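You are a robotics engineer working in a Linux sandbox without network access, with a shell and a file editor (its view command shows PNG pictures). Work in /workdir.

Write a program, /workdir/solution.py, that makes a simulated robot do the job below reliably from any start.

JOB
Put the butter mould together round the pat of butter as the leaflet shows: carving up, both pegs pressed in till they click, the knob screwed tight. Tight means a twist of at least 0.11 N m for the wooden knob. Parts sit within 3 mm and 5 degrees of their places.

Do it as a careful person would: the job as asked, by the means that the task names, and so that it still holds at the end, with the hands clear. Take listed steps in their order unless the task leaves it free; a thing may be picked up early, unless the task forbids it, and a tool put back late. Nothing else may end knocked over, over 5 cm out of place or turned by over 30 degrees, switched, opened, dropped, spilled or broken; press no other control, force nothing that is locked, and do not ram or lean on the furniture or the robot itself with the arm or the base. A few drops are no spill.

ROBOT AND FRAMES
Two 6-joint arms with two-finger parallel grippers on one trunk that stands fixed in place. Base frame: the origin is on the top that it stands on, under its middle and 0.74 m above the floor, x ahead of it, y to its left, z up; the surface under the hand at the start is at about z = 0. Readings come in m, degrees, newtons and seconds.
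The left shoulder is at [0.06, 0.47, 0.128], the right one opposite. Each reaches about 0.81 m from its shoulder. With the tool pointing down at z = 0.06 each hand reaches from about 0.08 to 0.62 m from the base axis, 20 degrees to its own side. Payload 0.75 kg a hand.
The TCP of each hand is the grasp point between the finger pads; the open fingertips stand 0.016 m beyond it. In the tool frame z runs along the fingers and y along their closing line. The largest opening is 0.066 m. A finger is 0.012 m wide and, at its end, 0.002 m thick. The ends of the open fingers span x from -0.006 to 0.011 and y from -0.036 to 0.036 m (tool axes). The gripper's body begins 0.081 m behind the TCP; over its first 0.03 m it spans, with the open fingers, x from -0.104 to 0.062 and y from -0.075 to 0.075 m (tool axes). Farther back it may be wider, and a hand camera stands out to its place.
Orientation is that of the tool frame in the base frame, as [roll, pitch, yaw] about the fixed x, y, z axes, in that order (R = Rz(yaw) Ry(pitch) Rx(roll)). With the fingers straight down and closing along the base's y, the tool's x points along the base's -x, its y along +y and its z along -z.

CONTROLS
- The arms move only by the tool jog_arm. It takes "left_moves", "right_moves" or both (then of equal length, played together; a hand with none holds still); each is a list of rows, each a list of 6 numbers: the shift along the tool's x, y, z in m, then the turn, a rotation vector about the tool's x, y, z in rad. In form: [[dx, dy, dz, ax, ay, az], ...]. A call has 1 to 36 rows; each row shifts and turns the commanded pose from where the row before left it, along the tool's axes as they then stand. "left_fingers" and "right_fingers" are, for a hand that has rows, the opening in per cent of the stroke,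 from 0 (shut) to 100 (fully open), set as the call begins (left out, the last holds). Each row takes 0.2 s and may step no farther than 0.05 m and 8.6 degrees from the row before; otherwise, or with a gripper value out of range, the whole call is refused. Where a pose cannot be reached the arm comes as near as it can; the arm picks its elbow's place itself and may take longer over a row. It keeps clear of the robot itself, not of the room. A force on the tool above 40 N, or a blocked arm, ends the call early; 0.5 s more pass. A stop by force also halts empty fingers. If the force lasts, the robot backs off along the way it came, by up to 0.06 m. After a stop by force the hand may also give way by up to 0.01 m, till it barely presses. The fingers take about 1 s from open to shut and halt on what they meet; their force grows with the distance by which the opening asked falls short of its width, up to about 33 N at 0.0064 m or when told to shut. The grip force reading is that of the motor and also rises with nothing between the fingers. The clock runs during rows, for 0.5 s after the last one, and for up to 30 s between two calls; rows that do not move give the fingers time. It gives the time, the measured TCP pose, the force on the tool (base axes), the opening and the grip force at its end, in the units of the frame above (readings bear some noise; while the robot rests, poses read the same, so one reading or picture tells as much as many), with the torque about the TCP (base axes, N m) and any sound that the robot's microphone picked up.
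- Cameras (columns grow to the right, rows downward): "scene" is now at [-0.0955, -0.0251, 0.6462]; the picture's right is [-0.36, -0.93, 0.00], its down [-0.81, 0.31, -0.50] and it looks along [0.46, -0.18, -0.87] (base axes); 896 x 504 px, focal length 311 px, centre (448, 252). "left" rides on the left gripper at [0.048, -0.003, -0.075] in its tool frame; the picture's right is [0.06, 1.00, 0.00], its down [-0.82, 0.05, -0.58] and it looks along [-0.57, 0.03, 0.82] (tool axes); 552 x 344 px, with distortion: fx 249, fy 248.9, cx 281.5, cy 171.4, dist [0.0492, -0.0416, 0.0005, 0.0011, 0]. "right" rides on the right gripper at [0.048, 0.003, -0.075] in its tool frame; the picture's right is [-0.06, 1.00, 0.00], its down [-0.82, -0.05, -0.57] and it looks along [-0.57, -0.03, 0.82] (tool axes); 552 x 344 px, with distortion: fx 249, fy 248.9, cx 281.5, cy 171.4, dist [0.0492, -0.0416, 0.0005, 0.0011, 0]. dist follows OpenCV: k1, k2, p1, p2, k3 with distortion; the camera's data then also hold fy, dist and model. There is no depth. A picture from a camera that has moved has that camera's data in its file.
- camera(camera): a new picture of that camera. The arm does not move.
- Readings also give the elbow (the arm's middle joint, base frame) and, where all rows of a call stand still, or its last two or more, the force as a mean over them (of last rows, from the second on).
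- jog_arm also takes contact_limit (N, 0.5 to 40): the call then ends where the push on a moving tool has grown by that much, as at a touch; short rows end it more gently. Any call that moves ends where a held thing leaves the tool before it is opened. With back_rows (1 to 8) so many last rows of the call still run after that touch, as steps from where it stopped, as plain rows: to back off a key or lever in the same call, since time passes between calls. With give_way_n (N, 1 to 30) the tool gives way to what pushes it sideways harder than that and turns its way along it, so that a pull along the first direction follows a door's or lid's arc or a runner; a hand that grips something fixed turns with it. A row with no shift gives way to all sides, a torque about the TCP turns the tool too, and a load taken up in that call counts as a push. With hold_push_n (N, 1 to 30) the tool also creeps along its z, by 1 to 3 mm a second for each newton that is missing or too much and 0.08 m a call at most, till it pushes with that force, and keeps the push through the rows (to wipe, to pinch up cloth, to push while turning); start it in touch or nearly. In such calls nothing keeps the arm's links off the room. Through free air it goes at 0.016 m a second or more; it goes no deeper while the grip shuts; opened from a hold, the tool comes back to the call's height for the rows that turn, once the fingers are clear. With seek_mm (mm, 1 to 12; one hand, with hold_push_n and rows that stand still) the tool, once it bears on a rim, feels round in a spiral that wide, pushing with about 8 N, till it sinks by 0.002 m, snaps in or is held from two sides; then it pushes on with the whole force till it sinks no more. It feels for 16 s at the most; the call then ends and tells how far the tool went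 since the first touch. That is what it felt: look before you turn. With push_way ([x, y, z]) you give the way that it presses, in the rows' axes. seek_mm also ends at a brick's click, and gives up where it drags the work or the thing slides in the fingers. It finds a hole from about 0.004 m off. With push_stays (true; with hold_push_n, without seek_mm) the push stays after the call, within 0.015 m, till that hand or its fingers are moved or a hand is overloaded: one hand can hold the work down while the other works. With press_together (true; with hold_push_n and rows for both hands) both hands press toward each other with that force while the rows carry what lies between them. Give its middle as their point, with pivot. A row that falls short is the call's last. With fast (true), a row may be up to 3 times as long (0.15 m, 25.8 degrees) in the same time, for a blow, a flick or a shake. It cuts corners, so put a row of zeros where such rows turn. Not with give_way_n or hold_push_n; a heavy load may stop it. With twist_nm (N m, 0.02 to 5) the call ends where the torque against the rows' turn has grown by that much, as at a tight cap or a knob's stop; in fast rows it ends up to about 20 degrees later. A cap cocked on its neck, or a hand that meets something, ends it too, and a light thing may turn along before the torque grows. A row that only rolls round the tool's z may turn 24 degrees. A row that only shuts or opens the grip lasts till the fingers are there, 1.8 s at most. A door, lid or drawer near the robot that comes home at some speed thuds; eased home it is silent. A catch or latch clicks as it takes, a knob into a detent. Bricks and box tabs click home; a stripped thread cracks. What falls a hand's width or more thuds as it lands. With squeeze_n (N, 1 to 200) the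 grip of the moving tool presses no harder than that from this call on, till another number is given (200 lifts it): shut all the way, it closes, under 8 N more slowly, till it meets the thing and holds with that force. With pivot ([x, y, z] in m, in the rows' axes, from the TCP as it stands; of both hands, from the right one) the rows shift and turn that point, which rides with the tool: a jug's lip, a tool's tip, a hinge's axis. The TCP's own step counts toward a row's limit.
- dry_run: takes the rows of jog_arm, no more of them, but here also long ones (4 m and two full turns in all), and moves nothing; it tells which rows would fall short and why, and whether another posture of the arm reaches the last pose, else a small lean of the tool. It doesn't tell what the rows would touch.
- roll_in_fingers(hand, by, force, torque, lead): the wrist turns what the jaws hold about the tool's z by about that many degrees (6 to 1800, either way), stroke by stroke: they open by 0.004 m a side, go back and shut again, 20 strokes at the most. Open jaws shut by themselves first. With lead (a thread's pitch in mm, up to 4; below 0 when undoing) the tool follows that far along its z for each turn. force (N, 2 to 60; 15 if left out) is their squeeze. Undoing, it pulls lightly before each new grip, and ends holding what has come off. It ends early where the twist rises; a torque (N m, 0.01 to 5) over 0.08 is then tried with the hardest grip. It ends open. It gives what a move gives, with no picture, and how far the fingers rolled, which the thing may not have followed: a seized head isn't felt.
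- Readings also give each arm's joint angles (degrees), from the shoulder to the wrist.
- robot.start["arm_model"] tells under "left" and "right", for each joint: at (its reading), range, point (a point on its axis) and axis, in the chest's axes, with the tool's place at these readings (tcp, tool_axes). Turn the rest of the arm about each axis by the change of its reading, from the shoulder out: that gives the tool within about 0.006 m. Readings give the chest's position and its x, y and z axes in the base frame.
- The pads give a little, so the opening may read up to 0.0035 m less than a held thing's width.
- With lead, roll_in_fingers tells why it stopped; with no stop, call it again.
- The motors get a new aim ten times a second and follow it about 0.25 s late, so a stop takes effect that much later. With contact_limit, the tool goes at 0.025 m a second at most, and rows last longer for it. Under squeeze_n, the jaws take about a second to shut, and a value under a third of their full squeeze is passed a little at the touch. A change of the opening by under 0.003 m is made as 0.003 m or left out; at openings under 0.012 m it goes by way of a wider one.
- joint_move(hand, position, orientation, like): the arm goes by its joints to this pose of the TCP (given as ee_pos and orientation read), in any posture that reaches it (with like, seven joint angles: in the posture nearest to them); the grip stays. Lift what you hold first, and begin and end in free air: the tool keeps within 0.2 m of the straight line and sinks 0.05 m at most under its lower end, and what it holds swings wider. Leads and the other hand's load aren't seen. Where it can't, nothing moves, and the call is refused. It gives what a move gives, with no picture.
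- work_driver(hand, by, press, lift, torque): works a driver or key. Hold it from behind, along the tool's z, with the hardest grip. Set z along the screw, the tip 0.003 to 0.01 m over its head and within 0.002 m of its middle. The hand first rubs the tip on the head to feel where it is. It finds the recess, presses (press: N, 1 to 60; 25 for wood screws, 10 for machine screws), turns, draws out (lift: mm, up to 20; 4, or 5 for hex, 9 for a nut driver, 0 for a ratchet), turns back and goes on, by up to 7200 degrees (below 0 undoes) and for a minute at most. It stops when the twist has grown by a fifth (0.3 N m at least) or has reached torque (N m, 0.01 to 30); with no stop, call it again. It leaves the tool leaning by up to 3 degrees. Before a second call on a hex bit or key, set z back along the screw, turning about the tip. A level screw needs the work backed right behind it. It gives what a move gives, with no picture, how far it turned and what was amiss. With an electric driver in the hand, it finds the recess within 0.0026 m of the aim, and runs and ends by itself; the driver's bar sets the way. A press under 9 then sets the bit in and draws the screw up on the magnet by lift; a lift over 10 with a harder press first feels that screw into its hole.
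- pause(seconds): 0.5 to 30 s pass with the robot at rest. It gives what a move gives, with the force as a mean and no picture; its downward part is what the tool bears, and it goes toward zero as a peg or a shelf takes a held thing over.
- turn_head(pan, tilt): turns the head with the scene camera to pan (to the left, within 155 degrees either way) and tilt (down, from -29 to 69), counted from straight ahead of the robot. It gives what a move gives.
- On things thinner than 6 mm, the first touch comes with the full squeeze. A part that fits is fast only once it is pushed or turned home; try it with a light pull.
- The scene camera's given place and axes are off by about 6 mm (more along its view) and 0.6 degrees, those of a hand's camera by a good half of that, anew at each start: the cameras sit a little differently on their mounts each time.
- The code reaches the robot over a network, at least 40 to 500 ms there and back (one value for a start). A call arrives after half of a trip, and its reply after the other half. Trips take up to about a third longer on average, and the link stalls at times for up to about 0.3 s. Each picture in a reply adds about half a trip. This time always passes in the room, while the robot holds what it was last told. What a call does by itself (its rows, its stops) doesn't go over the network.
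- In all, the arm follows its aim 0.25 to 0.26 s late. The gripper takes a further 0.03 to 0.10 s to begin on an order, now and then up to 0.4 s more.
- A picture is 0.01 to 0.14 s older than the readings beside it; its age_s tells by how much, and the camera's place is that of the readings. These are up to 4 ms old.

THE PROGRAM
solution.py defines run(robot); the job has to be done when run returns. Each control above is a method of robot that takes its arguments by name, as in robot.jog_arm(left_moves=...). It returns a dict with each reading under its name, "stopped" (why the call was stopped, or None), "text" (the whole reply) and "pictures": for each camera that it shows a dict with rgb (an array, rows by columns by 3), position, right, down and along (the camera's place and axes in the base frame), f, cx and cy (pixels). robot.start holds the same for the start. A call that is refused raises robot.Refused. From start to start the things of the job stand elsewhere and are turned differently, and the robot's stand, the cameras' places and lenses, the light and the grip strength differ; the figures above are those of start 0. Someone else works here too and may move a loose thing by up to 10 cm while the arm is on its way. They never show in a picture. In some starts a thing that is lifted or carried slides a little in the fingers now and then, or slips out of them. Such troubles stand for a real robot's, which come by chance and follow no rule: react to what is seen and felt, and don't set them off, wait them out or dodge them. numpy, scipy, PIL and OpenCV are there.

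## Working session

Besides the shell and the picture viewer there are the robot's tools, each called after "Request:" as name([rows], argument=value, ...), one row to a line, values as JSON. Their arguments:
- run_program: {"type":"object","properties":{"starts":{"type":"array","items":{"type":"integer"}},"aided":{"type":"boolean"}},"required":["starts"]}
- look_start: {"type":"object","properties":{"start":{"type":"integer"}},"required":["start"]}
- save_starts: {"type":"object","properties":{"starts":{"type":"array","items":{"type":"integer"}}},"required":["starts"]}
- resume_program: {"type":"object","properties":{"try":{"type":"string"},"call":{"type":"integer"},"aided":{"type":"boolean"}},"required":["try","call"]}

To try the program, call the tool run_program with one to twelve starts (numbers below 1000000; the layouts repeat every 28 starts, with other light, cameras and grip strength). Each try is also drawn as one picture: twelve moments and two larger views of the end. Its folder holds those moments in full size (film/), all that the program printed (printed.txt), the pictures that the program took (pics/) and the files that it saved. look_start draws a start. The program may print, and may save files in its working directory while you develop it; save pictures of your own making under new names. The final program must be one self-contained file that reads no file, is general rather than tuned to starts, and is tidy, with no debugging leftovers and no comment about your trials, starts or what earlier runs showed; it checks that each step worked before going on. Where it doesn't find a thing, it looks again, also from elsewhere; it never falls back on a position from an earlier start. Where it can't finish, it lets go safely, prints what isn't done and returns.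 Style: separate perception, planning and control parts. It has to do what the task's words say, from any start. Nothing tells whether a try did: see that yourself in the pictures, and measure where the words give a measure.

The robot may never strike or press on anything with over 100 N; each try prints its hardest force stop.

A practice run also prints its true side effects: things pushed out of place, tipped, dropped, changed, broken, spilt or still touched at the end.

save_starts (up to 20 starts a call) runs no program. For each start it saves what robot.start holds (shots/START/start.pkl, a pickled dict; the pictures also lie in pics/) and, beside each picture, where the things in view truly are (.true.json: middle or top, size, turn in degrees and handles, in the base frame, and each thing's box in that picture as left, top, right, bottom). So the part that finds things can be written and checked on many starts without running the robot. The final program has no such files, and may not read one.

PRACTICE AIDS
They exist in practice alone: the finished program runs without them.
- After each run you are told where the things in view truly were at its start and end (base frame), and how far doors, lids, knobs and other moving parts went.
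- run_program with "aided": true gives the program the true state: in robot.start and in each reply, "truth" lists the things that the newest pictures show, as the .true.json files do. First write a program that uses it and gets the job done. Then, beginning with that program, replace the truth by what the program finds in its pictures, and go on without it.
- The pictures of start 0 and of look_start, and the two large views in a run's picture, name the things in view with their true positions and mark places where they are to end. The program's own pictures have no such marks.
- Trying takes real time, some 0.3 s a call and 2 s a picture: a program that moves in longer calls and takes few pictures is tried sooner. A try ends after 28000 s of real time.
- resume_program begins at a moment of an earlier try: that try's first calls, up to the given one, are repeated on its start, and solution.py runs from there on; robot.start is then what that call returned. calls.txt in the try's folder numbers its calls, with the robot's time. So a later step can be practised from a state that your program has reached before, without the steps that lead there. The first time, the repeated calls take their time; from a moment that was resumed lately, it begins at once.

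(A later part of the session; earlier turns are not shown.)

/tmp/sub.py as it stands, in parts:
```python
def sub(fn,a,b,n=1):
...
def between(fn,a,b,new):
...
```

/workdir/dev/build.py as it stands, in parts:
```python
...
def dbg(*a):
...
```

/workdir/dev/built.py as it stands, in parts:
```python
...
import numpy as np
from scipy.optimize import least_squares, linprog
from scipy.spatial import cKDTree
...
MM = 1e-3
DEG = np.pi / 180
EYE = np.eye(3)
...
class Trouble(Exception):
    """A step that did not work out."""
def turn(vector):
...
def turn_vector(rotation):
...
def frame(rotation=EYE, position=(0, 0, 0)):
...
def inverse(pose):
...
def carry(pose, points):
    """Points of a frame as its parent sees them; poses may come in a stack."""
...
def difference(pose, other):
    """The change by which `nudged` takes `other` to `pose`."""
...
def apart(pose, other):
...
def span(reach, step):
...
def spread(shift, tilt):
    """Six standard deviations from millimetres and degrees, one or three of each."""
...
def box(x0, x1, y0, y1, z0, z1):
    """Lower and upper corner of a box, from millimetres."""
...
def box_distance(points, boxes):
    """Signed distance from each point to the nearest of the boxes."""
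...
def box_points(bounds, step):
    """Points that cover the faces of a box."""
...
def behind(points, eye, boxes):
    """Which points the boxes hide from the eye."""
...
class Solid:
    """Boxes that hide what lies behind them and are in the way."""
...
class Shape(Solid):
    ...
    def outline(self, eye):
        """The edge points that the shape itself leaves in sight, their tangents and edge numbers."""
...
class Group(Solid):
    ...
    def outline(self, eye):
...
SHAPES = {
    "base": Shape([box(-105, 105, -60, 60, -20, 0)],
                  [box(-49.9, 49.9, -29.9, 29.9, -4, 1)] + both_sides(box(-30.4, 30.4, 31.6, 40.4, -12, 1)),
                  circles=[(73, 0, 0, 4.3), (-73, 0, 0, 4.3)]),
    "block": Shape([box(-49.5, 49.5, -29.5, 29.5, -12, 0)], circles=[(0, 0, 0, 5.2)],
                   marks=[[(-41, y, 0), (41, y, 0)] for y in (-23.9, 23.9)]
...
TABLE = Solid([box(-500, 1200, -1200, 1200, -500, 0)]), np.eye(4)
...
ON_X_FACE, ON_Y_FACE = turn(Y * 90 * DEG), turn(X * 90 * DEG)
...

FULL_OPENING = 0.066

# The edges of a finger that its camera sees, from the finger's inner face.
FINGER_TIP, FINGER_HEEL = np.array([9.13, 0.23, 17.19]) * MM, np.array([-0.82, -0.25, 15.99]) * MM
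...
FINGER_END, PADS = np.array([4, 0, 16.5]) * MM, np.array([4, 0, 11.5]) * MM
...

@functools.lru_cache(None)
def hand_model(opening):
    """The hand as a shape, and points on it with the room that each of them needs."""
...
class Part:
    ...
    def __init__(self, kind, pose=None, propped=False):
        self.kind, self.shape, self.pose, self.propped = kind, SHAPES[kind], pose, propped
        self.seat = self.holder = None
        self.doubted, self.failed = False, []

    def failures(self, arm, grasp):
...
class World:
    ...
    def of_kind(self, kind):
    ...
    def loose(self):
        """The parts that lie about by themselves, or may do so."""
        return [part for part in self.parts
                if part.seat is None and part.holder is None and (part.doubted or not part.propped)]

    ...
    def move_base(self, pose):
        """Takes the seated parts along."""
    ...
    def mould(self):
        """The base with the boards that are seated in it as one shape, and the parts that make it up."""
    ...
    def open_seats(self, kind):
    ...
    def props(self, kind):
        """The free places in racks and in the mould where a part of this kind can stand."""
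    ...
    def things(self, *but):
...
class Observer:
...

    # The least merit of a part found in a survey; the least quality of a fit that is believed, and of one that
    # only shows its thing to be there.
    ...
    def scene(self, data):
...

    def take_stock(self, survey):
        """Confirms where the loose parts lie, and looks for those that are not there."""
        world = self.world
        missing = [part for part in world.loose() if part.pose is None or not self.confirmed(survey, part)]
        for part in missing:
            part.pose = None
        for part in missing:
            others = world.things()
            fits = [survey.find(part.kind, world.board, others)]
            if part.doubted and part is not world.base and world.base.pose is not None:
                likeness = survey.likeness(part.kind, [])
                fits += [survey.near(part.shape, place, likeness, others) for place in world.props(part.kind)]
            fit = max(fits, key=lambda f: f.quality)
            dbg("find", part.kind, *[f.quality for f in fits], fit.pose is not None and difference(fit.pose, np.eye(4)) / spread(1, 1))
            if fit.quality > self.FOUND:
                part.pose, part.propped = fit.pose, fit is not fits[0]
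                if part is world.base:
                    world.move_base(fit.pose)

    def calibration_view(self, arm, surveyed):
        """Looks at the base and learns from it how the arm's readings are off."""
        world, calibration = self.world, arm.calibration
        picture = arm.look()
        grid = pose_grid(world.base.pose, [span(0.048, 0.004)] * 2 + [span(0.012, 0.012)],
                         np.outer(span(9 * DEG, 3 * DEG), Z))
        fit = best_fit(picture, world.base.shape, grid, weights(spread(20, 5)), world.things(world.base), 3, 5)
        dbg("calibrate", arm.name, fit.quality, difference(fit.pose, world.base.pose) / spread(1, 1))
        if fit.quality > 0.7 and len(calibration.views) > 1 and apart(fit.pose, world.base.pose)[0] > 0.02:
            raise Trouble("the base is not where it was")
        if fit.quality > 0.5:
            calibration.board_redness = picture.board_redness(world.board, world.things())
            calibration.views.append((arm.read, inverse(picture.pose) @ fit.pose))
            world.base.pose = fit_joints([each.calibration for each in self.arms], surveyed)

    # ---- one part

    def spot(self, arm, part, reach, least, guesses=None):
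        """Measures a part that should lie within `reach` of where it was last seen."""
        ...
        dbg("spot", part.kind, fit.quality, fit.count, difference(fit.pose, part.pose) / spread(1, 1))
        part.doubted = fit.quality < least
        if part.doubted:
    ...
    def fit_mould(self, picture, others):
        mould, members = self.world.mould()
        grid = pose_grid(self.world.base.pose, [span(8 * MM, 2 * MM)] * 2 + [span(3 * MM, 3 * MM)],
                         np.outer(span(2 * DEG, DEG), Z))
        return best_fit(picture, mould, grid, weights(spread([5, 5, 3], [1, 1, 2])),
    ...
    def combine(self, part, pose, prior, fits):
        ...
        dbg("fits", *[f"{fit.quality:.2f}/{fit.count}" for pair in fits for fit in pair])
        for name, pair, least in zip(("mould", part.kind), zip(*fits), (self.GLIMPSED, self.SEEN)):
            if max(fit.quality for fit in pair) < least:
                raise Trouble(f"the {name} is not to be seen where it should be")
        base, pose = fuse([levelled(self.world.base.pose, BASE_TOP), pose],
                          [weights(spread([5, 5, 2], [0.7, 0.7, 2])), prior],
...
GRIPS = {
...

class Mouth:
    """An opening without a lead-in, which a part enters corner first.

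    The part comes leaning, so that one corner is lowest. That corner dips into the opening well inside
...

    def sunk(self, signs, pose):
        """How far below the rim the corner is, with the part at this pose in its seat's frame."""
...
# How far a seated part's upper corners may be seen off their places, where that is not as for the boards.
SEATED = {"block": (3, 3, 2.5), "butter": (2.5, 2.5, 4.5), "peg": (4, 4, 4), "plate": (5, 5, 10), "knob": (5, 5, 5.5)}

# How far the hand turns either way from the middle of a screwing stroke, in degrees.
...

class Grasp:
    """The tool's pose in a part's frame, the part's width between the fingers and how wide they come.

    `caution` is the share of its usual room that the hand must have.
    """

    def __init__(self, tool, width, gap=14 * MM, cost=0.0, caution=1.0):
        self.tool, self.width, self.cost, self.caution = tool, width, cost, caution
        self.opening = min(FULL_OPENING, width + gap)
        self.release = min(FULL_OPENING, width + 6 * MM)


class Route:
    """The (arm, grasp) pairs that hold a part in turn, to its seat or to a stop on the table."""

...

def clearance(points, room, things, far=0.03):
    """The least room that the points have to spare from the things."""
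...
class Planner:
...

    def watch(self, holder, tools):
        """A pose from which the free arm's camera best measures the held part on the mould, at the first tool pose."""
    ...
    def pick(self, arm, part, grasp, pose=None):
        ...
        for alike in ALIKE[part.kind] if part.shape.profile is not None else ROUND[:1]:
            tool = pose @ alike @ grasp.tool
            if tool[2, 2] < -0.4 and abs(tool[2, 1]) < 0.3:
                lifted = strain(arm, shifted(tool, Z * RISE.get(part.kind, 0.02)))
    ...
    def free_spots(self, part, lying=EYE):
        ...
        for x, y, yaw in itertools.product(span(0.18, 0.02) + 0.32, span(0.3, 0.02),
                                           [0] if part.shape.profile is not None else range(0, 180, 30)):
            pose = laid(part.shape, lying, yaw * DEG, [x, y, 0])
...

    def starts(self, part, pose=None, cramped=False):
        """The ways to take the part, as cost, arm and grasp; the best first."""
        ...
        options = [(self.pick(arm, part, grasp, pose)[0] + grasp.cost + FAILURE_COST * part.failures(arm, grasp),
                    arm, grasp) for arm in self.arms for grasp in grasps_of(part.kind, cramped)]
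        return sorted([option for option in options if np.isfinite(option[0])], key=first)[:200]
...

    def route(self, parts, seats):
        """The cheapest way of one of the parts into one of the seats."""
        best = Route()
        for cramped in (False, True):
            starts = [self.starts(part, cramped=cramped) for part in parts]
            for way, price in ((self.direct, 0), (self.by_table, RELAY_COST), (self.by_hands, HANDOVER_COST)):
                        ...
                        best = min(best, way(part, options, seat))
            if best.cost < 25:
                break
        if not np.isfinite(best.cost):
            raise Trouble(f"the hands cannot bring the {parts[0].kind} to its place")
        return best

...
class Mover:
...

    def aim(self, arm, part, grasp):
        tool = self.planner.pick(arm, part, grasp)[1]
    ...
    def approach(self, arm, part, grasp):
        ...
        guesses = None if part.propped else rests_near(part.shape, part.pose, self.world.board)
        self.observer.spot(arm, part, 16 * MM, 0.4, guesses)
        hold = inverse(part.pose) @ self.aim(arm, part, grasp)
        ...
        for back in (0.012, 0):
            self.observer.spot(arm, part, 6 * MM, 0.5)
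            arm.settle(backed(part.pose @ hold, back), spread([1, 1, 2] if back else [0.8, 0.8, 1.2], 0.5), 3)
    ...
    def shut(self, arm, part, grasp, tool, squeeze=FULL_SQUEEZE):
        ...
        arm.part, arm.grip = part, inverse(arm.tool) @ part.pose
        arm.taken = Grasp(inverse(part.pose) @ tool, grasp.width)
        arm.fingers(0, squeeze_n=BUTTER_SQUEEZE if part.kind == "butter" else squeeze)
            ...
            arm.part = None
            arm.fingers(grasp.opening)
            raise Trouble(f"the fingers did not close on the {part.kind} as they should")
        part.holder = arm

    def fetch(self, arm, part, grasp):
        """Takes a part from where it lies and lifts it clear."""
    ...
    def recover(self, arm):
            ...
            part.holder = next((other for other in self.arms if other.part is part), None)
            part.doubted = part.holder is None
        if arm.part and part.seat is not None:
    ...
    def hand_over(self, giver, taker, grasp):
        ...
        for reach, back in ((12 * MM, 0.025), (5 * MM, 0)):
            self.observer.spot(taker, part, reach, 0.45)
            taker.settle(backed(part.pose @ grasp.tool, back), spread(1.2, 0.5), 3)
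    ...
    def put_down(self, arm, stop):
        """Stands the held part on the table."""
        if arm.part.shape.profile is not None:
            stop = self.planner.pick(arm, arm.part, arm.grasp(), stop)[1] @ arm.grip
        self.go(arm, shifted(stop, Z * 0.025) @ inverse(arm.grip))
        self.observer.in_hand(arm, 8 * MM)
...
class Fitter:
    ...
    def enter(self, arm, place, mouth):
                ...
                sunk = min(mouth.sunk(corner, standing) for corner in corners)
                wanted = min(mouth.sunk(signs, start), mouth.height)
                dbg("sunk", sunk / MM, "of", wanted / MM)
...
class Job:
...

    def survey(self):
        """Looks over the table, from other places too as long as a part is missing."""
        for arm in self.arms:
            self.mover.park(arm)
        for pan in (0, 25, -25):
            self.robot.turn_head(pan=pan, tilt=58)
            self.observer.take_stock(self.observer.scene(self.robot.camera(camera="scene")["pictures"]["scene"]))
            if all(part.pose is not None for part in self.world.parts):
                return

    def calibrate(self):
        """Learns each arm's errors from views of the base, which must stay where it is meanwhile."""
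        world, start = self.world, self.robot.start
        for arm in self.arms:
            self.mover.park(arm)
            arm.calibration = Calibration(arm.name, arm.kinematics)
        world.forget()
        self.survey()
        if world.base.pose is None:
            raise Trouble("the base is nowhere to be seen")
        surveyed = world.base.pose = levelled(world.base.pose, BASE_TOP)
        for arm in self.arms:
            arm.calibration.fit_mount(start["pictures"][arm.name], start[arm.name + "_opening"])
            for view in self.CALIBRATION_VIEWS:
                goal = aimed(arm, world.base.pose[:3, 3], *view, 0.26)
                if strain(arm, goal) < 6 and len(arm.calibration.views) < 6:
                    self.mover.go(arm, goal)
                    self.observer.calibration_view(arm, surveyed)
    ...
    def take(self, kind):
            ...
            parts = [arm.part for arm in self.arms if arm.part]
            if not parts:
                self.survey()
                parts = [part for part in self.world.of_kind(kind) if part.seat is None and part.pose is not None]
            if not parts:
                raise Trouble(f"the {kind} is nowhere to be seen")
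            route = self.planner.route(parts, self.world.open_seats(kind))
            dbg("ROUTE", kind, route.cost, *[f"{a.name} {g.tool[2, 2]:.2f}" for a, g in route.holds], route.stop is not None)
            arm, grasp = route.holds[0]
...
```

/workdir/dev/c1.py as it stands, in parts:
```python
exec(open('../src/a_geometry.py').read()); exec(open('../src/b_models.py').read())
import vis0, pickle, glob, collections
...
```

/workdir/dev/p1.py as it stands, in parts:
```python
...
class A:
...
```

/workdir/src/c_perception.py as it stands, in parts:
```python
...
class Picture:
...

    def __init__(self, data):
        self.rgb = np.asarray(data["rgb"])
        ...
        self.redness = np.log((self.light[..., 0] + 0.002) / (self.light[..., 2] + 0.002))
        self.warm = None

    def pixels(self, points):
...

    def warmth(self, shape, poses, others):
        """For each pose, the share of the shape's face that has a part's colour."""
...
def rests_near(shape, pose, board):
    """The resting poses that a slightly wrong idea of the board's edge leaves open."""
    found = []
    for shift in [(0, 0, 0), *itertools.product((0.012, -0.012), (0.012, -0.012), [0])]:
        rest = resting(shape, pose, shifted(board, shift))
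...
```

```bash
cd /workdir && cat dev/sub.py && cat > /tmp/e.py <<'E'
exec(open('/workdir/dev/sub.py').read())
sub('f_planning','''    def sunk(self, signs, pose):''','''    def deepest(self, grip):
        """How deep the part can go before it is seated, or before fingers that hold it so meet the rim."""
        tips = carry(inverse(grip), np.array([FINGER_TIP, FINGER_HEEL]))
        return min(self.height, tips[:, 2].min() - self.corner[2]) if self.corner.all() else self.height

    def sunk(self, signs, pose):''')
sub('h_job','wanted = min(mouth.sunk(signs, start), mouth.height)','wanted = min(mouth.sunk(signs, start), mouth.deepest(arm.grip))')
sub('f_planning','''SEATED = {"block": (3, 3, 2.5), "butter": (2.5, 2.5, 4.5), "peg": (4, 4, 4), "plate": (5, 5, 10), "knob": (5, 5, 5.5)}''','''SEATED = {"block": (3, 3, 2.5), "butter": (2.5, 2.5, 4.5), "peg": (4, 4, 4), "plate": (5, 5, 10),
          "knob": (5, 5, 5.5)}''')
sub('h_job','self.observer.spot(arm, part, 16 * MM, 0.4, guesses)','self.observer.spot(arm, part, 16 * MM, guesses)')
sub('h_job','self.observer.spot(arm, part, 6 * MM, 0.5)','self.observer.spot(arm, part, 6 * MM)')
sub('h_job','self.observer.spot(taker, part, reach, 0.45)','self.observer.spot(taker, part, reach)')
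sub('e_observer','def spot(self, arm, part, reach, least, guesses=None):','def spot(self, arm, part, reach, guesses=None):')
sub('e_observer','part.doubted = fit.quality < least','part.doubted = fit.quality < self.GLIMPSED * (1 if part.seat is None else 0.75)')
E
python /tmp/e.py; python dev/build.py && python dev/lint.py; grep -n "spot" runs/04[89]_*/dbg.txt runs/05*/dbg.txt | awk '$4<0.5' | cut -c6-120
```

```text
def sub(fn,a,b,n=1):
    fn='/workdir/src/'+fn; s=open(fn).read(); assert s.count(a)>=1,(fn,a); open(fn,'w').write(s.replace(a,b,n))
def between(fn,a,b,new):
    fn='/workdir/src/'+fn; s=open(fn).read(); i=s.index(a); j=s.index(b,i) if b else len(s); open(fn,'w').write(s[:i]+new+s[j:])
undefined set()
unused set()
long [1591] 2238
048_start39/dbg.txt:86:75 spot butter 0.19 123 [-0.42  2.63  2.28  0.66  0.52  0.16]
048_start39/dbg.txt:675:653 spot knob 0.11 80 [-18.34  15.26   0.16  -0.19   0.05  -0.  ]
048_start39/dbg.txt:682:666 spot knob 0.07 82 [-16.05  14.73   0.04  -0.16   0.15  -0.  ]
049_start15/dbg.txt:57:58 spot block 0.02 147 [-6.57 -0.77 -0.48  0.21 -0.06 -0.77]
049_start8/dbg.txt:57:58 spot block 0.18 194 [2.42 5.02 0.67 0.08 0.49 2.58]
050_start38/dbg.txt:666:588 spot knob 0.0 78 [ 6.67  1.29  0.02 -0.   -0.01 -0.  ]
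050_start40/dbg.txt:231:210 spot side 0.49 208 [-5.15 -1.21 -1.    0.62  0.07 -0.06]
050_start40/dbg.txt:233:213 spot side 0.39 141 [ 0.4   2.7  -0.95  0.26 -0.65 -0.22]
050_start40/dbg.txt:261:242 spot side 0.38 142 [ 0.19  3.72 -0.99  0.54 -1.91 -0.31]
050_start43/dbg.txt:57:58 spot block 0.05 142 [-6.33  2.61 -0.71  0.36 -0.01 -1.32]
051_start44/dbg.txt:767:703 spot knob 0.49 88 [-0.2   0.37  0.18 -0.47 -0.09 -0.09]
051_start44/dbg.txt:781:725 spot knob 0.47 80 [-0.09 -0.11  1.17  0.26  0.74 -0.02]
051_start44/dbg.txt:789:737 spot knob 0.46 80 [ 0.18 -0.34  0.79  0.37 -0.07  0.1 ]
051_start49/dbg.txt:55:55 spot block 0.4 208 [ 0.52  1.29  0.06 -0.29 -0.1   0.14]
051_start49/dbg.txt:57:58 spot block 0.36 212 [-0.01 -0.27  0.05  0.26 -0.3  -0.2 ]
051_start61/dbg.txt:668:592 spot knob 0.0 0 [0. 0. 0. 0. 0. 0.]
051_start68/dbg.txt:236:203 spot side 0.41 142 [ 0.36 -0.89  0.56  0.04 -0.25 -0.12]
051_start68/dbg.txt:357:314 spot end 0.46 146 [ 8.69 -3.12 -1.82  0.16  1.6  -4.18]Traceback (most recent call last):
  File "/tmp/e.py", line 2, in <module>
    sub('f_planning','''    def sunk(self, signs, pose):''','''    def deepest(self, grip):
    ~~~^^^^^^^^^^^^^^^^^^^^^^^^^^^^^^^^^^^^^^^^^^^^^^^^^^^^^^^^^^^^^^^^^^^^^^^^^^^^^^^^^^^^
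            """How deep the part can go before it is seated, or before fingers that hold it so meet the rim."""
            ^^^^^^^^^^^^^^^^^^^^^^^^^^^^^^^^^^^^^^^^^^^^^^^^^^^^^^^^^^^^^^^^^^^^^^^^^^^^^^^^^^^^^^^^^^^^^^^^^^^
    ...<2 lines>...
    
    
        def sunk(self, signs, pose):''')
        ^^^^^^^^^^^^^^^^^^^^^^^^^^^^^^^^
  File "<string>", line 2, in sub
FileNotFoundError: [Errno 2] No such file or directory: '/workdir/src/f_planning'
```

```bash
cd /workdir && sed -i "s#fn='/workdir/src/'+fn;#fn='/workdir/src/'+fn.replace('.py','')+'.py';#" dev/sub.py && python /tmp/e.py; python dev/build.py && python dev/lint.py; cat > dev/w1.py <<'E'
exec(open('/workdir/dev/load.py').read()); import harness
ims=[]
for run,n in [('051_start49',58),('051_start68',203),('051_start68',314),('051_start44',703)]:
    p,a,job=shots(run,[n])[n]
    ims+=[overlay(p,[t for t in job.world.things() if hasattr(t[0],'outline')],1.2), cv2.resize(np.dstack([(p.warm*255).astype(np.uint8)]*3),None,fx=.6,fy=.6)]
    print(run,n,a.calibration.board_redness)
sheet([np.hstack([ims[k],np.vstack([ims[k+1],ims[k+1]*0,ims[k+1]*0])[:len(ims[k])]]) for k in range(0,8,2)],cols=2)
E
python dev/w1.py
```

```text
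undefined set()
unused set()
long [1597] 2244
051_start49 58 -0.5193024
051_start68 203 -1.0656252
051_start68 314 -0.36986065
051_start44 703 -0.564041
```

View /tmp/a.png

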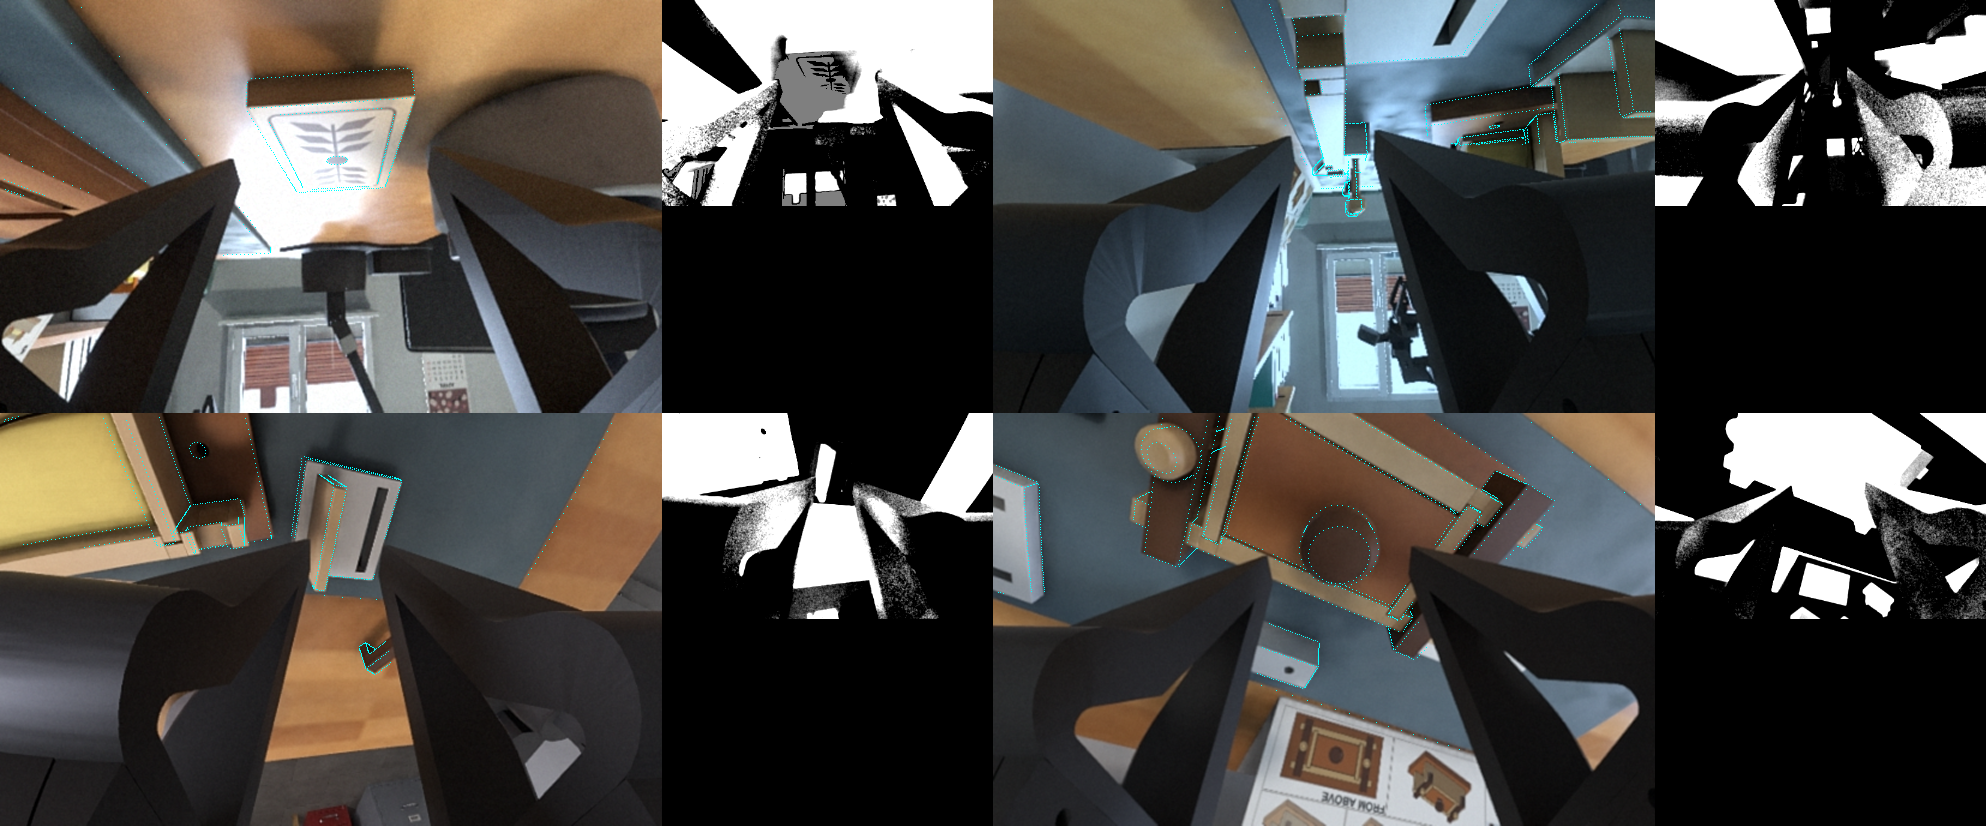

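```bash
cd /workdir && cp -r src /tmp/src_051 && cat > /tmp/e.py <<'E'
exec(open('/workdir/dev/sub.py').read())
# ---------------- models
sub('b_models','''FULL_OPENING = 0.066
''','''# The plate's bright stud, and the board in tiles.
STUD = np.array([[0, 0, 2], [0, 0, 4], [0, 0, 6]]) * MM
TILES = Solid([box(x - 15, x + 15, y - 16, y + 16, -1, 0) for x in span(135, 27) for y in span(400, 25)])

FULL_OPENING = 0.066
''')
# ---------------- perception
s=open('/workdir/src/c_perception.py').read()
s+='''
    def mark_new(self, part, others):
        """Marks where the picture shows something of the part's colour that was not there before."""
        picture, before = self.picture, part.backdrop
        picture.mark_warm(picture.board_redness(others[0][1], others))
        picture.new = self.likeness(part.kind, others if before is None else [])
        if before is not None:
            ratio = np.log(cv2.GaussianBlur(picture.light + 0.01, (0, 0), 1) / before.light)
            change = np.linalg.norm(ratio - np.median(ratio, (0, 1)), axis=2)
            changed = np.clip((change - 0.15) / 0.15, 0, 1)
            picture.new = changed * np.sqrt(picture.new) * (1 - 0.7 * before.covered)
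            picture.warm = picture.warm * np.maximum(changed, np.maximum(before.covered, 0.4))

    def newest_spot(self, but):
        """Where most is marked as new, away from the given spots."""
        spots = np.array(list(itertools.product(span(0.32, 0.005) + 0.37, span(0.6, 0.005), [0.04])))
        for spot in but:
            spots = spots[np.linalg.norm(spots - spot, axis=1) > 0.05]
        return spots[np.argmax(self.picture.sample(cv2.GaussianBlur(self.picture.new, (0, 0), 8),
                                                   self.picture.pixels(spots)))]


class Backdrop:
    """The scene as it was while a part still lay in a known place, and the pixels that the part covered."""

    def __init__(self, picture, part):
        self.light = cv2.GaussianBlur(picture.light + 0.01, (0, 0), 1)
        self.covered = cv2.dilate(picture.silhouette(part.shape, part.pose), np.ones((7, 7))).astype(np.float32)


class Search:
    """Finds a part that may lie in any way near a spot, from the scene's picture and some from close by.

    Poses climb first on where the pictures' colours leave room for the part, then on their edges as well.
    """

    CELL = 4 * MM

    def __init__(self, shape, spot, scene, pictures, things):
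        self.shape, self.pictures, self.things = shape, pictures, things
        self.chance, self.middle = np.random.default_rng(0), shape.bounds.mean(0)
        reach = span(np.linalg.norm(np.ptp(shape.bounds, axis=0)) / 2 + 0.06, self.CELL)
        grid = np.stack(np.meshgrid(spot[0] + reach, spot[1] + reach, np.arange(-0.012, 0.18, self.CELL),
                                    indexing="ij"), -1)
        self.cells = cells = grid.reshape(-1, 3)
        self.room = np.min([box_distance(carry(inverse(pose), cells), other.boxes)
                            for other, pose in things + [TABLE]], 0).reshape(grid.shape[:3])
        for picture in pictures:
            picture.mark_new(things)
        votes = [(picture.sample(picture.new + 2 * picture.warm - 2, picture.pixels(cells))
                  * picture.in_sight(cells, things)) for picture in [scene] + pictures]
        self.votes = gaussian_filter(np.mean(votes, 0).reshape(grid.shape[:3]), 0.6)
        inside = self.chance.uniform(*shape.bounds, (3000, 3))
        self.inside = inside[box_distance(inside, shape.boxes) < 0][:60]
        self.hull = np.r_[box_points(shape.bounds, 1) * 0 + thinned([shape.skin], 8)[0], thinned([shape.skin], 70)[0]]
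        for picture in pictures:
            picture.mask_edges(things)

    def at(self, volume, poses, points):
        places = (carry(poses, points) - self.cells[0]) / self.CELL
        return map_coordinates(volume, np.moveaxis(places, -1, 0), order=1, mode="nearest")

    def colour(self, poses):
        """How well the poses suit the pictures' colours, while they touch other things but are not inside them."""
        room = self.at(self.room, poses, self.hull)
        return (self.at(self.votes, poses, self.inside).mean(-1)
                - np.maximum(np.abs(room.min(-1)) - 3 * MM, 0) / 0.03 + np.minimum(room + MM, 0).mean(-1) / 0.004)

    def near(self, poses, count, step):
        """For each pose, itself and some more about a step from it."""
        change = self.chance.normal(size=(len(poses), count, 6)) * self.chance.uniform(0.2, 1, (len(poses), count, 1))
        change[:, 0] = 0
        change[..., :3] *= step
        change[..., 3:] *= step / np.hypot(np.roll(self.size, 1), np.roll(self.size, 2)) * 2.5
        turns = turn(change[..., 3:].reshape(-1, 3)).reshape(len(poses), count, 3, 3)
        motion = np.tile(np.eye(4), (len(poses), count, 1, 1))
        motion[..., :3, :3], motion[..., :3, 3] = turns, change[..., :3] + self.middle - turns @ self.middle
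        return poses[:, None] @ motion

    @property
    def size(self):
        return np.ptp(self.shape.bounds, axis=0)

    def distinct(self, poses, scores, most, gap):
        """The best of the poses that put the shape in different places."""
        points, chosen = carry(poses, self.inside), []
        marks = np.c_[points.mean(1), np.abs(poses[:, 2, :3]) * 0]
        corners = carry(poses, box_points(self.shape.bounds, 1))
        for k in np.argsort(-scores):
            gaps = np.linalg.norm(corners[chosen][:, :, None] - corners[k], axis=-1).min(2).mean(1)
            if len(chosen) < most and np.all(gaps > gap):
                chosen.append(k)
        return poses[chosen]

    def by_colour(self):
        likely = self.cells[np.argsort(-np.where(self.room > 0, self.votes, -9).ravel())[:1500]]
        poses = np.tile(np.eye(4), (20000, 1, 1))
        poses[:, :3, :3] = Rotation.random(len(poses), random_state=0).as_matrix()
        poses[:, :3, 3] = self.chance.choice(likely, len(poses)) - poses[:, :3, :3] @ self.middle
        poses = poses[np.argsort(-self.colour(poses))[:600]]
        for step in np.geomspace(12 * MM, 3 * MM, 10):
            trials = self.near(poses, 12, step)
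            poses = trials[np.arange(len(poses)), self.colour(trials).argmax(1)]
        return self.distinct(poses, self.colour(poses), 80, 6 * MM)

    def by_edges(self, pose, step):
        """The best pose about a step from the given one, and its score."""
        trials = self.near(pose[None], 150, step)[0]
        scores = 0.5 * self.colour(trials)
        for picture in self.pictures:
            edges = edges_in_sight(picture, self.shape, pose, self.things)
            if len(edges[0]) > 5:
                agreement = edge_agreement(picture, thinned(edges, 70), trials, 1.2 if step < 2.5 * MM else 2.5)
                scores += (agreement - 0.2) * len(edges[0]) / self.usual
        return trials[scores.argmax()], scores.max()

    def flips(self, pose):
        """The poses in which the shape fills the same box."""
        centre = frame(position=self.middle)
        return [pose @ centre @ frame(turn(axis * np.pi)) @ inverse(centre) for axis in (0 * X, X, Y, Z)]

    def polished(self, pose):
        """The pose fitted to the edges of all pictures at once, with the fits to each."""
        for reaches in ((4, 3), (2, 1.5)):
            prior = weights(spread(3, 3))
            fits = [fit_edges(picture, self.shape, pose, prior, self.things, reaches) for picture in self.pictures]
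            pose = fuse([pose], [prior], [([fit], spread(1.5, 0.3)) for fit in fits])[0]
        return pose, fits

    def best(self, seeds):
        poses = np.array([*self.by_colour(), *seeds])
        self.usual = len(self.pictures) * len(self.shape.outline(np.ones(3))[0])
        for steps, most in (((6, 4, 3), 30), ((4, 3, 2, 2), 4), ((3, 2, 1.5, 1, 1), 3)):
            for step in steps:
                poses, scores = map(np.array, zip(*[self.by_edges(pose, step * MM) for pose in poses]))
            dbg("search", np.sort(scores)[::-1][:8])
            poses = self.distinct(poses, scores, most, 4 * MM)
            if most == 4:
                poses = np.array([flip for pose in poses for flip in self.flips(pose)])
        pose, fits = self.polished(poses[0])
        dbg("polished", *[f"{fit.quality:.2f}/{fit.count}" for fit in fits], difference(pose, poses[0]) / spread(1, 1))
        return Fit(pose, np.average([fit.quality for fit in fits], weights=[fit.count + 1 for fit in fits]))
'''
open('/workdir/src/c_perception.py','w').write(s)
sub('c_perception','        self.warm = None\n','        self.warm = self.new = None\n')
sub('c_perception','''    def warmth(self''','''    def mark_new(self, things):
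        """Marks what has a part's colour where only the work board, the first of the things, should show."""
        bare = self.silhouette(TILES, things[0][1])
        for shape, pose in things[2:]:
            bare &= 1 - cv2.dilate(self.silhouette(shape, pose), np.ones((9, 9), np.uint8))
        self.new = bare * np.maximum(2 * self.warm - 1, 0)

    def mask_edges(self, things):
        """Leaves out the edges of the known things."""
        known = np.zeros_like(self.clear)
        for k, (shape, pose) in enumerate(things):
            if isinstance(shape, Shape):
                points, tangents, _ = edges_in_sight(self, shape, pose, things[:k] + things[k + 1:])
                strokes = self.pixels(carry(pose, points[:, None] + tangents[:, None] * [[-2 * MM], [2 * MM]]))
                cv2.polylines(known, strokes.round().astype(np.int32), False, 1, 4)
        self.clear &= 1 - known
        self.fields = {}

    def warmth(self''')
sub('a_geometry','from scipy.optimize','from scipy.ndimage import gaussian_filter, map_coordinates\nfrom scipy.optimize')
# ---------------- world
sub('d_world','''        self.seat = self.holder = None
        self.doubted, self.failed = False, []
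''','''        self.seat = self.holder = self.backdrop = None
        self.doubts, self.failed, self.sought = 0, [], []
''')
sub('d_world','(part.doubted or not part.propped)','(part.doubts or not part.propped)')
# ---------------- observer
between('e_observer','    def take_stock','    def calibration_view','''    def take_stock(self, survey):
        """Confirms where the loose parts lie, and looks for those that are not there."""
        world, base = self.world, self.world.base.pose
        missing = [part for part in world.loose()
                   if part.pose is None or part.doubts > 1 or not self.confirmed(survey, part)]
        for part in missing:
            part.pose = None
        for part in missing:
            fit = survey.find(part.kind, world.board, world.things())
            dbg("find", part.kind, fit.quality, fit.pose is not None and difference(fit.pose, np.eye(4)) / spread(1, 1))
            if fit.quality > self.FOUND:
                part.pose, part.propped = fit.pose, False
        if world.base in missing and base is not None:
            found = base if world.base.pose is None else world.base.pose
            world.move_base(min(found, found @ at(0, 0, 0, 180), key=lambda pose: apart(pose, base)[1]))

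    def hint(self, survey, part):
        """The likeliest spot for a lost part, of those where it has not yet been sought, and some poses to try."""
        world = self.world
        survey.mark_new(part, world.things(part))
        guess, part.pose = survey.find(part.kind, world.board, world.things(part)).pose, None
        spot = survey.newest_spot(part.sought)
        if part.backdrop is None and not part.sought and guess is not None:
            spot = guess[:3, 3]
        part.sought.append(spot)
        dbg("hint", part.kind, spot / MM)
        return spot, [pose for pose in [guess] + world.props(part.kind)
                      if pose is not None and np.linalg.norm(pose[:2, 3] - spot[:2]) < 0.08]

    def search(self, part, spot, seeds, scene, pictures):
        """Finds a lost part in the pictures of a spot."""
        fit = Search(part.shape, spot, scene, pictures, self.world.things()).best(seeds)
        dbg("FOUND", part.kind, fit.quality, fit.pose[:3, 3] / MM, fit.pose[2, :3])
        if fit.quality > self.GLIMPSED:
            part.pose, part.propped, part.doubts, part.sought = fit.pose, True, 0, []

''')
sub('e_observer','''        part.doubted = fit.quality < self.GLIMPSED * (1 if part.seat is None else 0.75)
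        if part.doubted:
            raise Trouble(f"the {part.kind} is not where it was")
        part.pose = fit.pose
''','''        if fit.quality < self.TRACED:
            part.doubts += 1
            part.seat = part.seat if part.doubts < 3 else None
            raise Trouble(f"the {part.kind} is not where it was")
        part.pose = fit.pose
''')
between('e_observer','    # The least merit','    def __init__','''    # The least merit of a part found in a survey; the least quality of a fit that is believed, of one that shows
    # its thing to be there, and of one that does so where nothing else is expected.
    FOUND, SEEN, GLIMPSED, TRACED = 0.6, 0.55, 0.4, 0.3

''')
sub('e_observer','''        grid = pose_grid(self.world.base.pose, [span(8 * MM, 2 * MM)] * 2 + [span(3 * MM, 3 * MM)],
                         np.outer(span(2 * DEG, DEG), Z))''','''        wide = 3 if self.world.base.doubts else 1
        grid = pose_grid(self.world.base.pose, [span(wide * 8 * MM, 2 * MM)] * 2 + [span(3 * MM, 3 * MM)],
                         np.outer(span(wide * 2 * DEG, DEG), Z))''')
sub('e_observer','''        for name, pair, least in zip(("mould", part.kind), zip(*fits), (self.GLIMPSED, self.SEEN)):
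            if max(fit.quality for fit in pair) < least:
                raise Trouble(f"the {name} is not to be seen where it should be")
''','''        self.world.base.doubts = int(max(mould.quality for mould, _ in fits) < self.GLIMPSED)
        if self.world.base.doubts:
            raise Trouble("the mould is not to be seen where it should be")
        if max(fit.quality for _, fit in fits) < self.SEEN:
            raise Trouble(f"the {part.kind} is not to be seen where it should be")
''')
# ---------------- planning
sub('f_planning','''

class Mouth:''','''
# The boxes by which a part that has come to lie awkwardly may be gripped from any side.
BODIES = {**{kind: SHAPES[kind].bounds for kind in ("block", "butter", "end", "plate")},
          "side": box(-90, 90, -6, 6, -62, 0), "yoke": box(-8, 8, -53, 53, -14, 0),
          "peg": box(-4, 4, -4, 4, -85, -15), "knob": box(-16, 16, -16, 16, -24, 0)}


class Mouth:''')
between('f_planning','class Grasp:','class Route:','''class Grasp:
    """The tool's pose in a part's frame, the part's width between the fingers and how wide they come.

    `caution` is the share of its usual room that the hand must have; by `skew` it comes turned about its pads.
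    """

    def __init__(self, tool, width, gap=14 * MM, cost=0.0, caution=1.0, skew=(0, 0, 0)):
        self.tool, self.width, self.cost, self.caution = tool, width, cost, caution
        self.skew = frame(turn(skew), PADS - turn(skew) @ PADS)
        self.opening = min(FULL_OPENING, width + gap)
        self.release = min(FULL_OPENING, width + 6 * MM)


''')
between('f_planning','@functools.lru_cache(None)\ndef grasps_of','def clearance','''def grasp_by(kind, grip, shift, lean, side, price=0, share=1, gap=14, caution=1, skew=(0, 0, 0)):
    """A grasp by one of the ways to grip; `share` is the share of the usual depth that the fingertips go."""
    point, way, closing, width, depth, _, step, _ = grip
    z = turn(closing * lean) @ way
    rotation = np.array([np.cross(side * closing, z), side * closing, z]).T
    deep = share * depth - 3 * abs(np.sin(lean))
    tip = point + np.cross(closing, way) * shift + way * deep + (z - way * np.cos(lean)) * min(5, deep / 2)
    tool = frame(rotation, tip * MM - rotation @ (FINGER_END * [kind != "knob", 1, 1]))
    price += (lean / (35 * DEG)) ** 2 + (shift / (1.1 * step)) ** 2 + (kind == "yoke") * abs(point[1]) / 12
    return Grasp(tool, width * MM, gap * MM, price, caution, skew)


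@functools.lru_cache(None)
def grasps_of(kind):
    """The usual grasps of a kind of part, the best first."""
    found = [grasp_by(kind, grip, shift, lean, side) for grip in GRIPS[kind] for shift in span(*grip[5:7])
             for lean in span(grip[7], 10) * DEG for side in (1, -1)]
    return sorted(found, key=lambda grasp: grasp.cost)


def grips_round(bounds):
    """The ways to grip a box from every side."""
    middle, size = bounds.mean(0) / MM, np.ptp(bounds, axis=0) / MM
    for (way, closing, along), sign in itertools.product(itertools.permutations(range(3)), (1, -1)):
        if size[closing] * MM < FULL_OPENING - 3 * MM:
            reach = np.clip(size[along] / 2 - 10, 0, 56)
            yield (middle - sign * EYE[way] * size[way] / 2, sign * EYE[way], EYE[closing], size[closing],
                   min(size[way] - 2, 14), reach, reach / 2 + 1, 55)


@functools.lru_cache(None)
def odd_grasps_of(kind):
    """A random choice of grasps for awkward places: from any side, shallow, narrow, skewed or close to other things."""
    chance, found = np.random.default_rng(0), []
    for grips, price in ((GRIPS[kind], 1), (list(grips_round(BODIES[kind])), 2)):
        for k in range(2500):
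            grip = grips[k % len(grips)]
            shift, lean, twist, roll = chance.uniform(-1, 1, 4) * [grip[5], grip[7], 8, 6]
            shallow, narrow, bold, skewed = chance.random(4) * (chance.random(4) < 0.6)
            cost = price + 4 * shallow ** 2 + 2 * narrow + 7 * bold + skewed ** 2 * (twist ** 2 + roll ** 2) / 16
            found.append(grasp_by(kind, grip, shift, lean * DEG, chance.choice((1, -1)), cost, 1 - 0.45 * shallow,
                                  14 - 7 * narrow, 1 - bold, skewed * np.array([roll, 0, twist]) * DEG))
    return grasps_of(kind) + found


''')
sub('f_planning','''            tool = pose @ alike @ grasp.tool
            if tool[2, 2] < -0.4 and abs(tool[2, 1]) < 0.3:''','''            tool = pose @ alike @ grasp.tool @ grasp.skew
            if tool[2, 2] < -0.4 and abs(tool[2, 1]) < (0.75 if part.shape.profile is None else 0.35):''')
sub('f_planning','def starts(self, part, pose=None, cramped=False):','def starts(self, part, pose=None, grasps=grasps_of):')
sub('f_planning','for grasp in grasps_of(part.kind, cramped)]','for grasp in grasps(part.kind)]')
sub('f_planning','''        for cramped in (False, True):
            starts = [self.starts(part, cramped=cramped) for part in parts]''','''        for grasps in (grasps_of, odd_grasps_of):
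            starts = [self.starts(part, grasps=grasps) for part in parts]''')
sub('f_planning','''            if best.cost < 25:
                break
''','''            if best.cost < 25:
                return best
        for part, options in zip(parts, starts) if not np.isfinite(best.cost) else ():
            best = min(best, self.by_turning_over(part, options))
''')
sub('f_planning','''    def route(self''','''    def by_turning_over(self, part, starts):
        """One hand lays the part on free ground, on another of its faces, from where the way on may be easier."""
        best = Route()
        for lying in (ON_X_FACE, ON_X_FACE.T, ON_Y_FACE, ON_Y_FACE.T) if starts else ():
            size = np.abs(lying) @ np.ptp(part.shape.bounds, axis=0)
            if size[2] < 1.5 * size[:2].min() and (part.propped or part.holder or lying[2] @ part.pose[2, :3] < 0.9):
                for stop in self.free_spots(part, lying)[:400:10]:
                    for cost, arm, grasp in starts[:40]:
                        if cost < best.cost:
                            cost += self.pick(arm, part, grasp, stop)[0]
                            best = min(best, Route(cost, part, None, [(arm, grasp)], stop))
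        return best

    def route(self''')
sub('f_planning','''                                           [0] if part.shape.profile is not None else range(0, 180, 30)):''','''                                           [0] if round_part else range(0, 180 if lying is EYE else 360, 30)):''')
sub('f_planning','''        found = []
        for x, y, yaw''','''        found, round_part = [], part.shape.profile is not None and lying is EYE
        for x, y, yaw''')
sub('f_planning','''    def watch(self''','''    def lookouts(self, target):
        """Some arms and poses from which their cameras see the target from different sides."""
        things, options = self.obstacles(), []
        for arm, tilt, lean, spin in itertools.product(self.arms, (-10, 5, 20, 35, 50), (0, 25, -25), span(100, 50)):
            view = aimed(arm, target, tilt, lean, spin, 0.25)
            if strain(arm, view) < 5 and hand_clearance(view, FULL_OPENING, things) > 0.025:
                eye = (view @ arm.calibration.mount)[:3, 3]
                if not any(behind(carry(inverse(pose), target[None] + 0.03 * Z), carry(inverse(pose), eye[None])[0],
                                  shape.boxes)[0] for shape, pose in things[1:2]):
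                    options.append((eye, arm, view))
        chosen = sorted(options, key=lambda option: -option[0][2])[:1]
        while 0 < len(chosen) < 5:
            chosen.append(max(options, key=lambda option: option[0][2] / 2
                              + min(np.linalg.norm(option[0] - other[0]) for other in chosen)))
        return sorted([option[1:] for option in chosen], key=lambda option: option[0].name)

    def watch(self''')
# ---------------- control
sub('h_job','''    def aim(self''','''    def seek(self, part, survey):
        """Looks for a lost part from close by, where the scene's picture hints at it."""
        spot, seeds = self.observer.hint(survey, part)
        pictures = []
        for arm, view in self.planner.lookouts(spot):
            self.park(self.planner.other(arm))
            self.go(arm, view, opening=FULL_OPENING)
            pictures.append(arm.look())
        for arm in self.arms:
            self.park(arm)
        if pictures:
            self.observer.search(part, spot, seeds, survey.picture, pictures)

    def aim(self''')
sub('h_job','arm.taken = Grasp(inverse(part.pose) @ tool, grasp.width)','arm.taken = Grasp(inverse(part.pose) @ tool @ inverse(grasp.skew), grasp.width)')
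sub('h_job','''            arm.fingers(grasp.opening)
            raise''','''            part.doubts += part.holder is None
            arm.fingers(grasp.opening)
            raise''')
sub('h_job','''        part.holder = arm

''','''        part.holder, part.doubts = arm, 0

''')
sub('h_job','part.doubted = part.holder is None','part.doubts = 2 * (part.holder is None)')
between('h_job','    def survey(self):','    def calibrate','''    def survey(self):
        """Looks over the table, from other places too as long as a part is missing; returns the first look."""
        for arm in self.arms:
            self.mover.park(arm)
        surveys = []
        for pan in (0, 25, -25):
            self.robot.turn_head(pan=pan, tilt=58)
            surveys.append(self.observer.scene(self.robot.camera(camera="scene")["pictures"]["scene"]))
            self.observer.take_stock(surveys[-1])
            if all(part.pose is not None or part.doubts > 1 for part in self.world.parts):
                break
        return surveys[0]

    def locate(self, kind):
        """Finds out where the parts lie, and returns those of this kind that are still to be seated."""
        survey, parts = self.survey(), [part for part in self.world.of_kind(kind) if part.seat is None]
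        for part in self.world.loose():
            if (part.pose is None or part.doubts > 1) and (part in parts or not part.sought):
                self.mover.seek(part, survey)
        if any(part.pose is None and len(part.sought) < 2 for part in parts) or all(p.pose is None for p in parts):
            raise Trouble(f"the {kind} is nowhere to be seen")
        parts = [part for part in parts if part.pose is not None]
        for part in parts:
            part.backdrop = Backdrop(survey.picture, part)
        return parts

''')
sub('h_job','''            if not parts:
                self.survey()
                parts = [part for part in self.world.of_kind(kind) if part.seat is None and part.pose is not None]
            if not parts:
                raise Trouble(f"the {kind} is nowhere to be seen")
            route = self.planner.route(parts, self.world.open_seats(kind))
''','''            if parts and self.world.base.doubts:
                self.survey()
            route = self.planner.route(parts or self.locate(kind), self.world.open_seats(kind))
''')
sub('h_job','''        if arm.part.shape.profile is not None:
            stop = self.planner.pick(arm, arm.part, arm.grasp(), stop)[1] @ arm.grip
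''','''        tool = self.planner.pick(arm, arm.part, arm.grasp(), stop)[1]
        stop = stop if tool is None else tool @ arm.grip
''')
E
python /tmp/e.py; python dev/build.py && python dev/lint.py
```

```text
undefined set()
unused {'STUD'}
long [1827] 2516
```

```bash
cd /workdir && cat > /tmp/e.py <<'E'
exec(open('/workdir/dev/sub.py').read())
sub('c_perception','self.hull = np.r_[box_points(shape.bounds, 1) * 0 + thinned([shape.skin], 8)[0], thinned([shape.skin], 70)[0]]',
 'self.hull = np.concatenate(thinned([shape.skin], 50) + [box_points(b, 1) for b in shape.boxes[:3]])')
sub('c_perception','''        points, chosen = carry(poses, self.inside), []
        marks = np.c_[points.mean(1), np.abs(poses[:, 2, :3]) * 0]
        corners = carry(poses, box_points(self.shape.bounds, 1))
''','''        corners, chosen = carry(poses, box_points(self.shape.bounds, 1)), []
''')
sub('e_observer','''        if fit.quality > self.GLIMPSED:
            part.pose, part.propped, part.doubts, part.sought = fit.pose, True, 0, []
''','''        part.doubts = int(fit.quality < self.GLIMPSED)
        if not part.doubts:
            part.pose, part.propped, part.sought = fit.pose, True, []
''')
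sub('e_observer','''        for part in missing:
            part.pose = None
        for part in missing:
''','''        for part in missing:
            part.doubts += part.propped and part.pose is not None
            part.pose = None
        for part in [part for part in missing if part.doubts < 2]:
''')
sub('e_observer','''        guess, part.pose = survey.find(part.kind, world.board, world.things(part)).pose, None
''','''        guess = survey.find(part.kind, world.board, world.things()).pose
''')
sub('e_observer','survey.mark_new(part, world.things(part))','survey.mark_new(part, world.things())')
sub('h_job','if (part.pose is None or part.doubts > 1) and (part in parts or not part.sought):','if part.pose is None and (part in parts or not part.sought):')
E
python /tmp/e.py; python dev/build.py && python dev/lint.py
cp dev/exp.py dev/exp_plain.py
cat > dev/exp.py <<'E'
from built import *
import built,harness,time,pickle
from harness import save
S=spread(1,1)
RESUME=None
DROP=0.6
rng=np.random.default_rng()
state={'armed':False,'left':None}
jog0,fetch0,seek0=Arm.jog,Mover.fetch,Mover.seek
def jog(arm,poses,opening=None,**o):
    if state['armed'] and arm.part and opening is None and not o:
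        if state['left'] is None: state['left']=rng.uniform(.02,.17)
        d=np.cumsum([apart(a,b)[0] for a,b in zip([arm.command]+poses,poses)])
        k=int(np.searchsorted(d,state['left'])); state['left']-=d[-1]
        if k<len(poses):
            state['armed']=False
            k=max(k-1,0)
            if k: jog0(arm,poses[:k])
            jog0(arm,poses[k:k+3],min(.066,arm.taken.width+.006),squeeze_n=200); arm.wait(1); jog0(arm,[arm.command],0)
            built.dbg('DROPPED',arm.part.kind,(arm.tool@arm.grip)[:3,3]*1000)
            raise Trouble('dropped on purpose')
    return jog0(arm,poses,opening,**o)
def seek(m,part,survey):
    seek0(m,part,survey)
Arm.jog=jog
def main(job):
    job.ATTEMPTS=5
    if not hasattr(job,'done'):
        job.persist(job.calibrate); job.done=0; save(job,'cal')
    while job.done<12:
        state.update(armed=rng.random()<DROP,left=None)
        job.persist(job.seat,job.STEPS[job.done]); job.done+=1; save(job,f's{job.done}')
    job.clear_hands(); print('ALL DONE')
E
cat > dev/p4.py <<'E'
import sys; sys.argv=sys.argv[:1]
exec(open('/workdir/dev/p1.py').read())
w=world(24); arms=[A('left',1),A('right',-1)]; pl=Planner(w,arms); part=w.of_kind('butter')[0]
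for T in (at(528,37,52,80),at(525.5,39.7,52,79),at(531,35,52,81)):
    part.pose=T; t=time.time(); r=pl.route([part],w.open_seats('butter')); a,g=r.holds[0]
    dbg(r.cost,a.name,g.cost,g.caution,turn_vector(g.skew[:3,:3])/DEG,g.tool[2,2],hand_clearance(part.pose@g.tool@g.skew,g.opening,pl.obstacles(part),caution=0)*1e3,r.stop is None,time.time()-t)
for tgt in ([.3,0,.04],[.52,0,.04],[.5,.35,.04],[.15,-.2,.04]):
    dbg(tgt,[(a.name[0],((v@a.calibration.mount)[:3,3]-tgt).round(2)) for a,v in pl.lookouts(np.array(tgt))])
E
python dev/p4.py
```

```text
undefined set()
unused {'STUD'}
long [1827] 2516
    10.82 right 5.63 0.61 [-1.05  0.   -2.82] -0.77 5.28 True 6.17
    16.99 right 10.6 0.04 [-1.64  0.   -2.26] -0.77 2.68 True 5.77
    13.53 right 2.13 1 [0. 0. 0.] -0.77 6.81 True 0.22
    [0.3, 0, 0.04] [('l', array([0.01, 0.01, 0.25])), ('l', array([-0.19,  0.15,  0.07])), ('l', array([0.07, 0.21, 0.12])), ('r', array([-0.19, -0.15,  0.07])), ('r', array([ 0.07, -0.21,  0.12]))]
    [0.52, 0, 0.04] [('l', array([-0.1 ,  0.08,  0.21])), ('l', array([0.07, 0.19, 0.15])), ('l', array([-0.24,  0.01,  0.07])), ('r', array([ 0.07, -0.19,  0.15])), ('r', array([-0.11, -0.12,  0.19]))]
    [0.5, 0.35, 0.04] [('l', array([-0.  ,  0.02,  0.25])), ('l', array([-0.21, -0.11,  0.07])), ('l', array([-0.13,  0.2 ,  0.07])), ('l', array([-0.  , -0.18,  0.17])), ('l', array([-0.16,  0.04,  0.19]))]
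    [0.15, -0.2, 0.04] [('l', array([0.14, 0.2 , 0.07])), ('l', array([-0.02,  0.16,  0.19])), ('r', array([-0.02,  0.  ,  0.25])), ('r', array([ 0.12, -0.16,  0.15])), ('r', array([-0.05, -0.16,  0.19]))]
```

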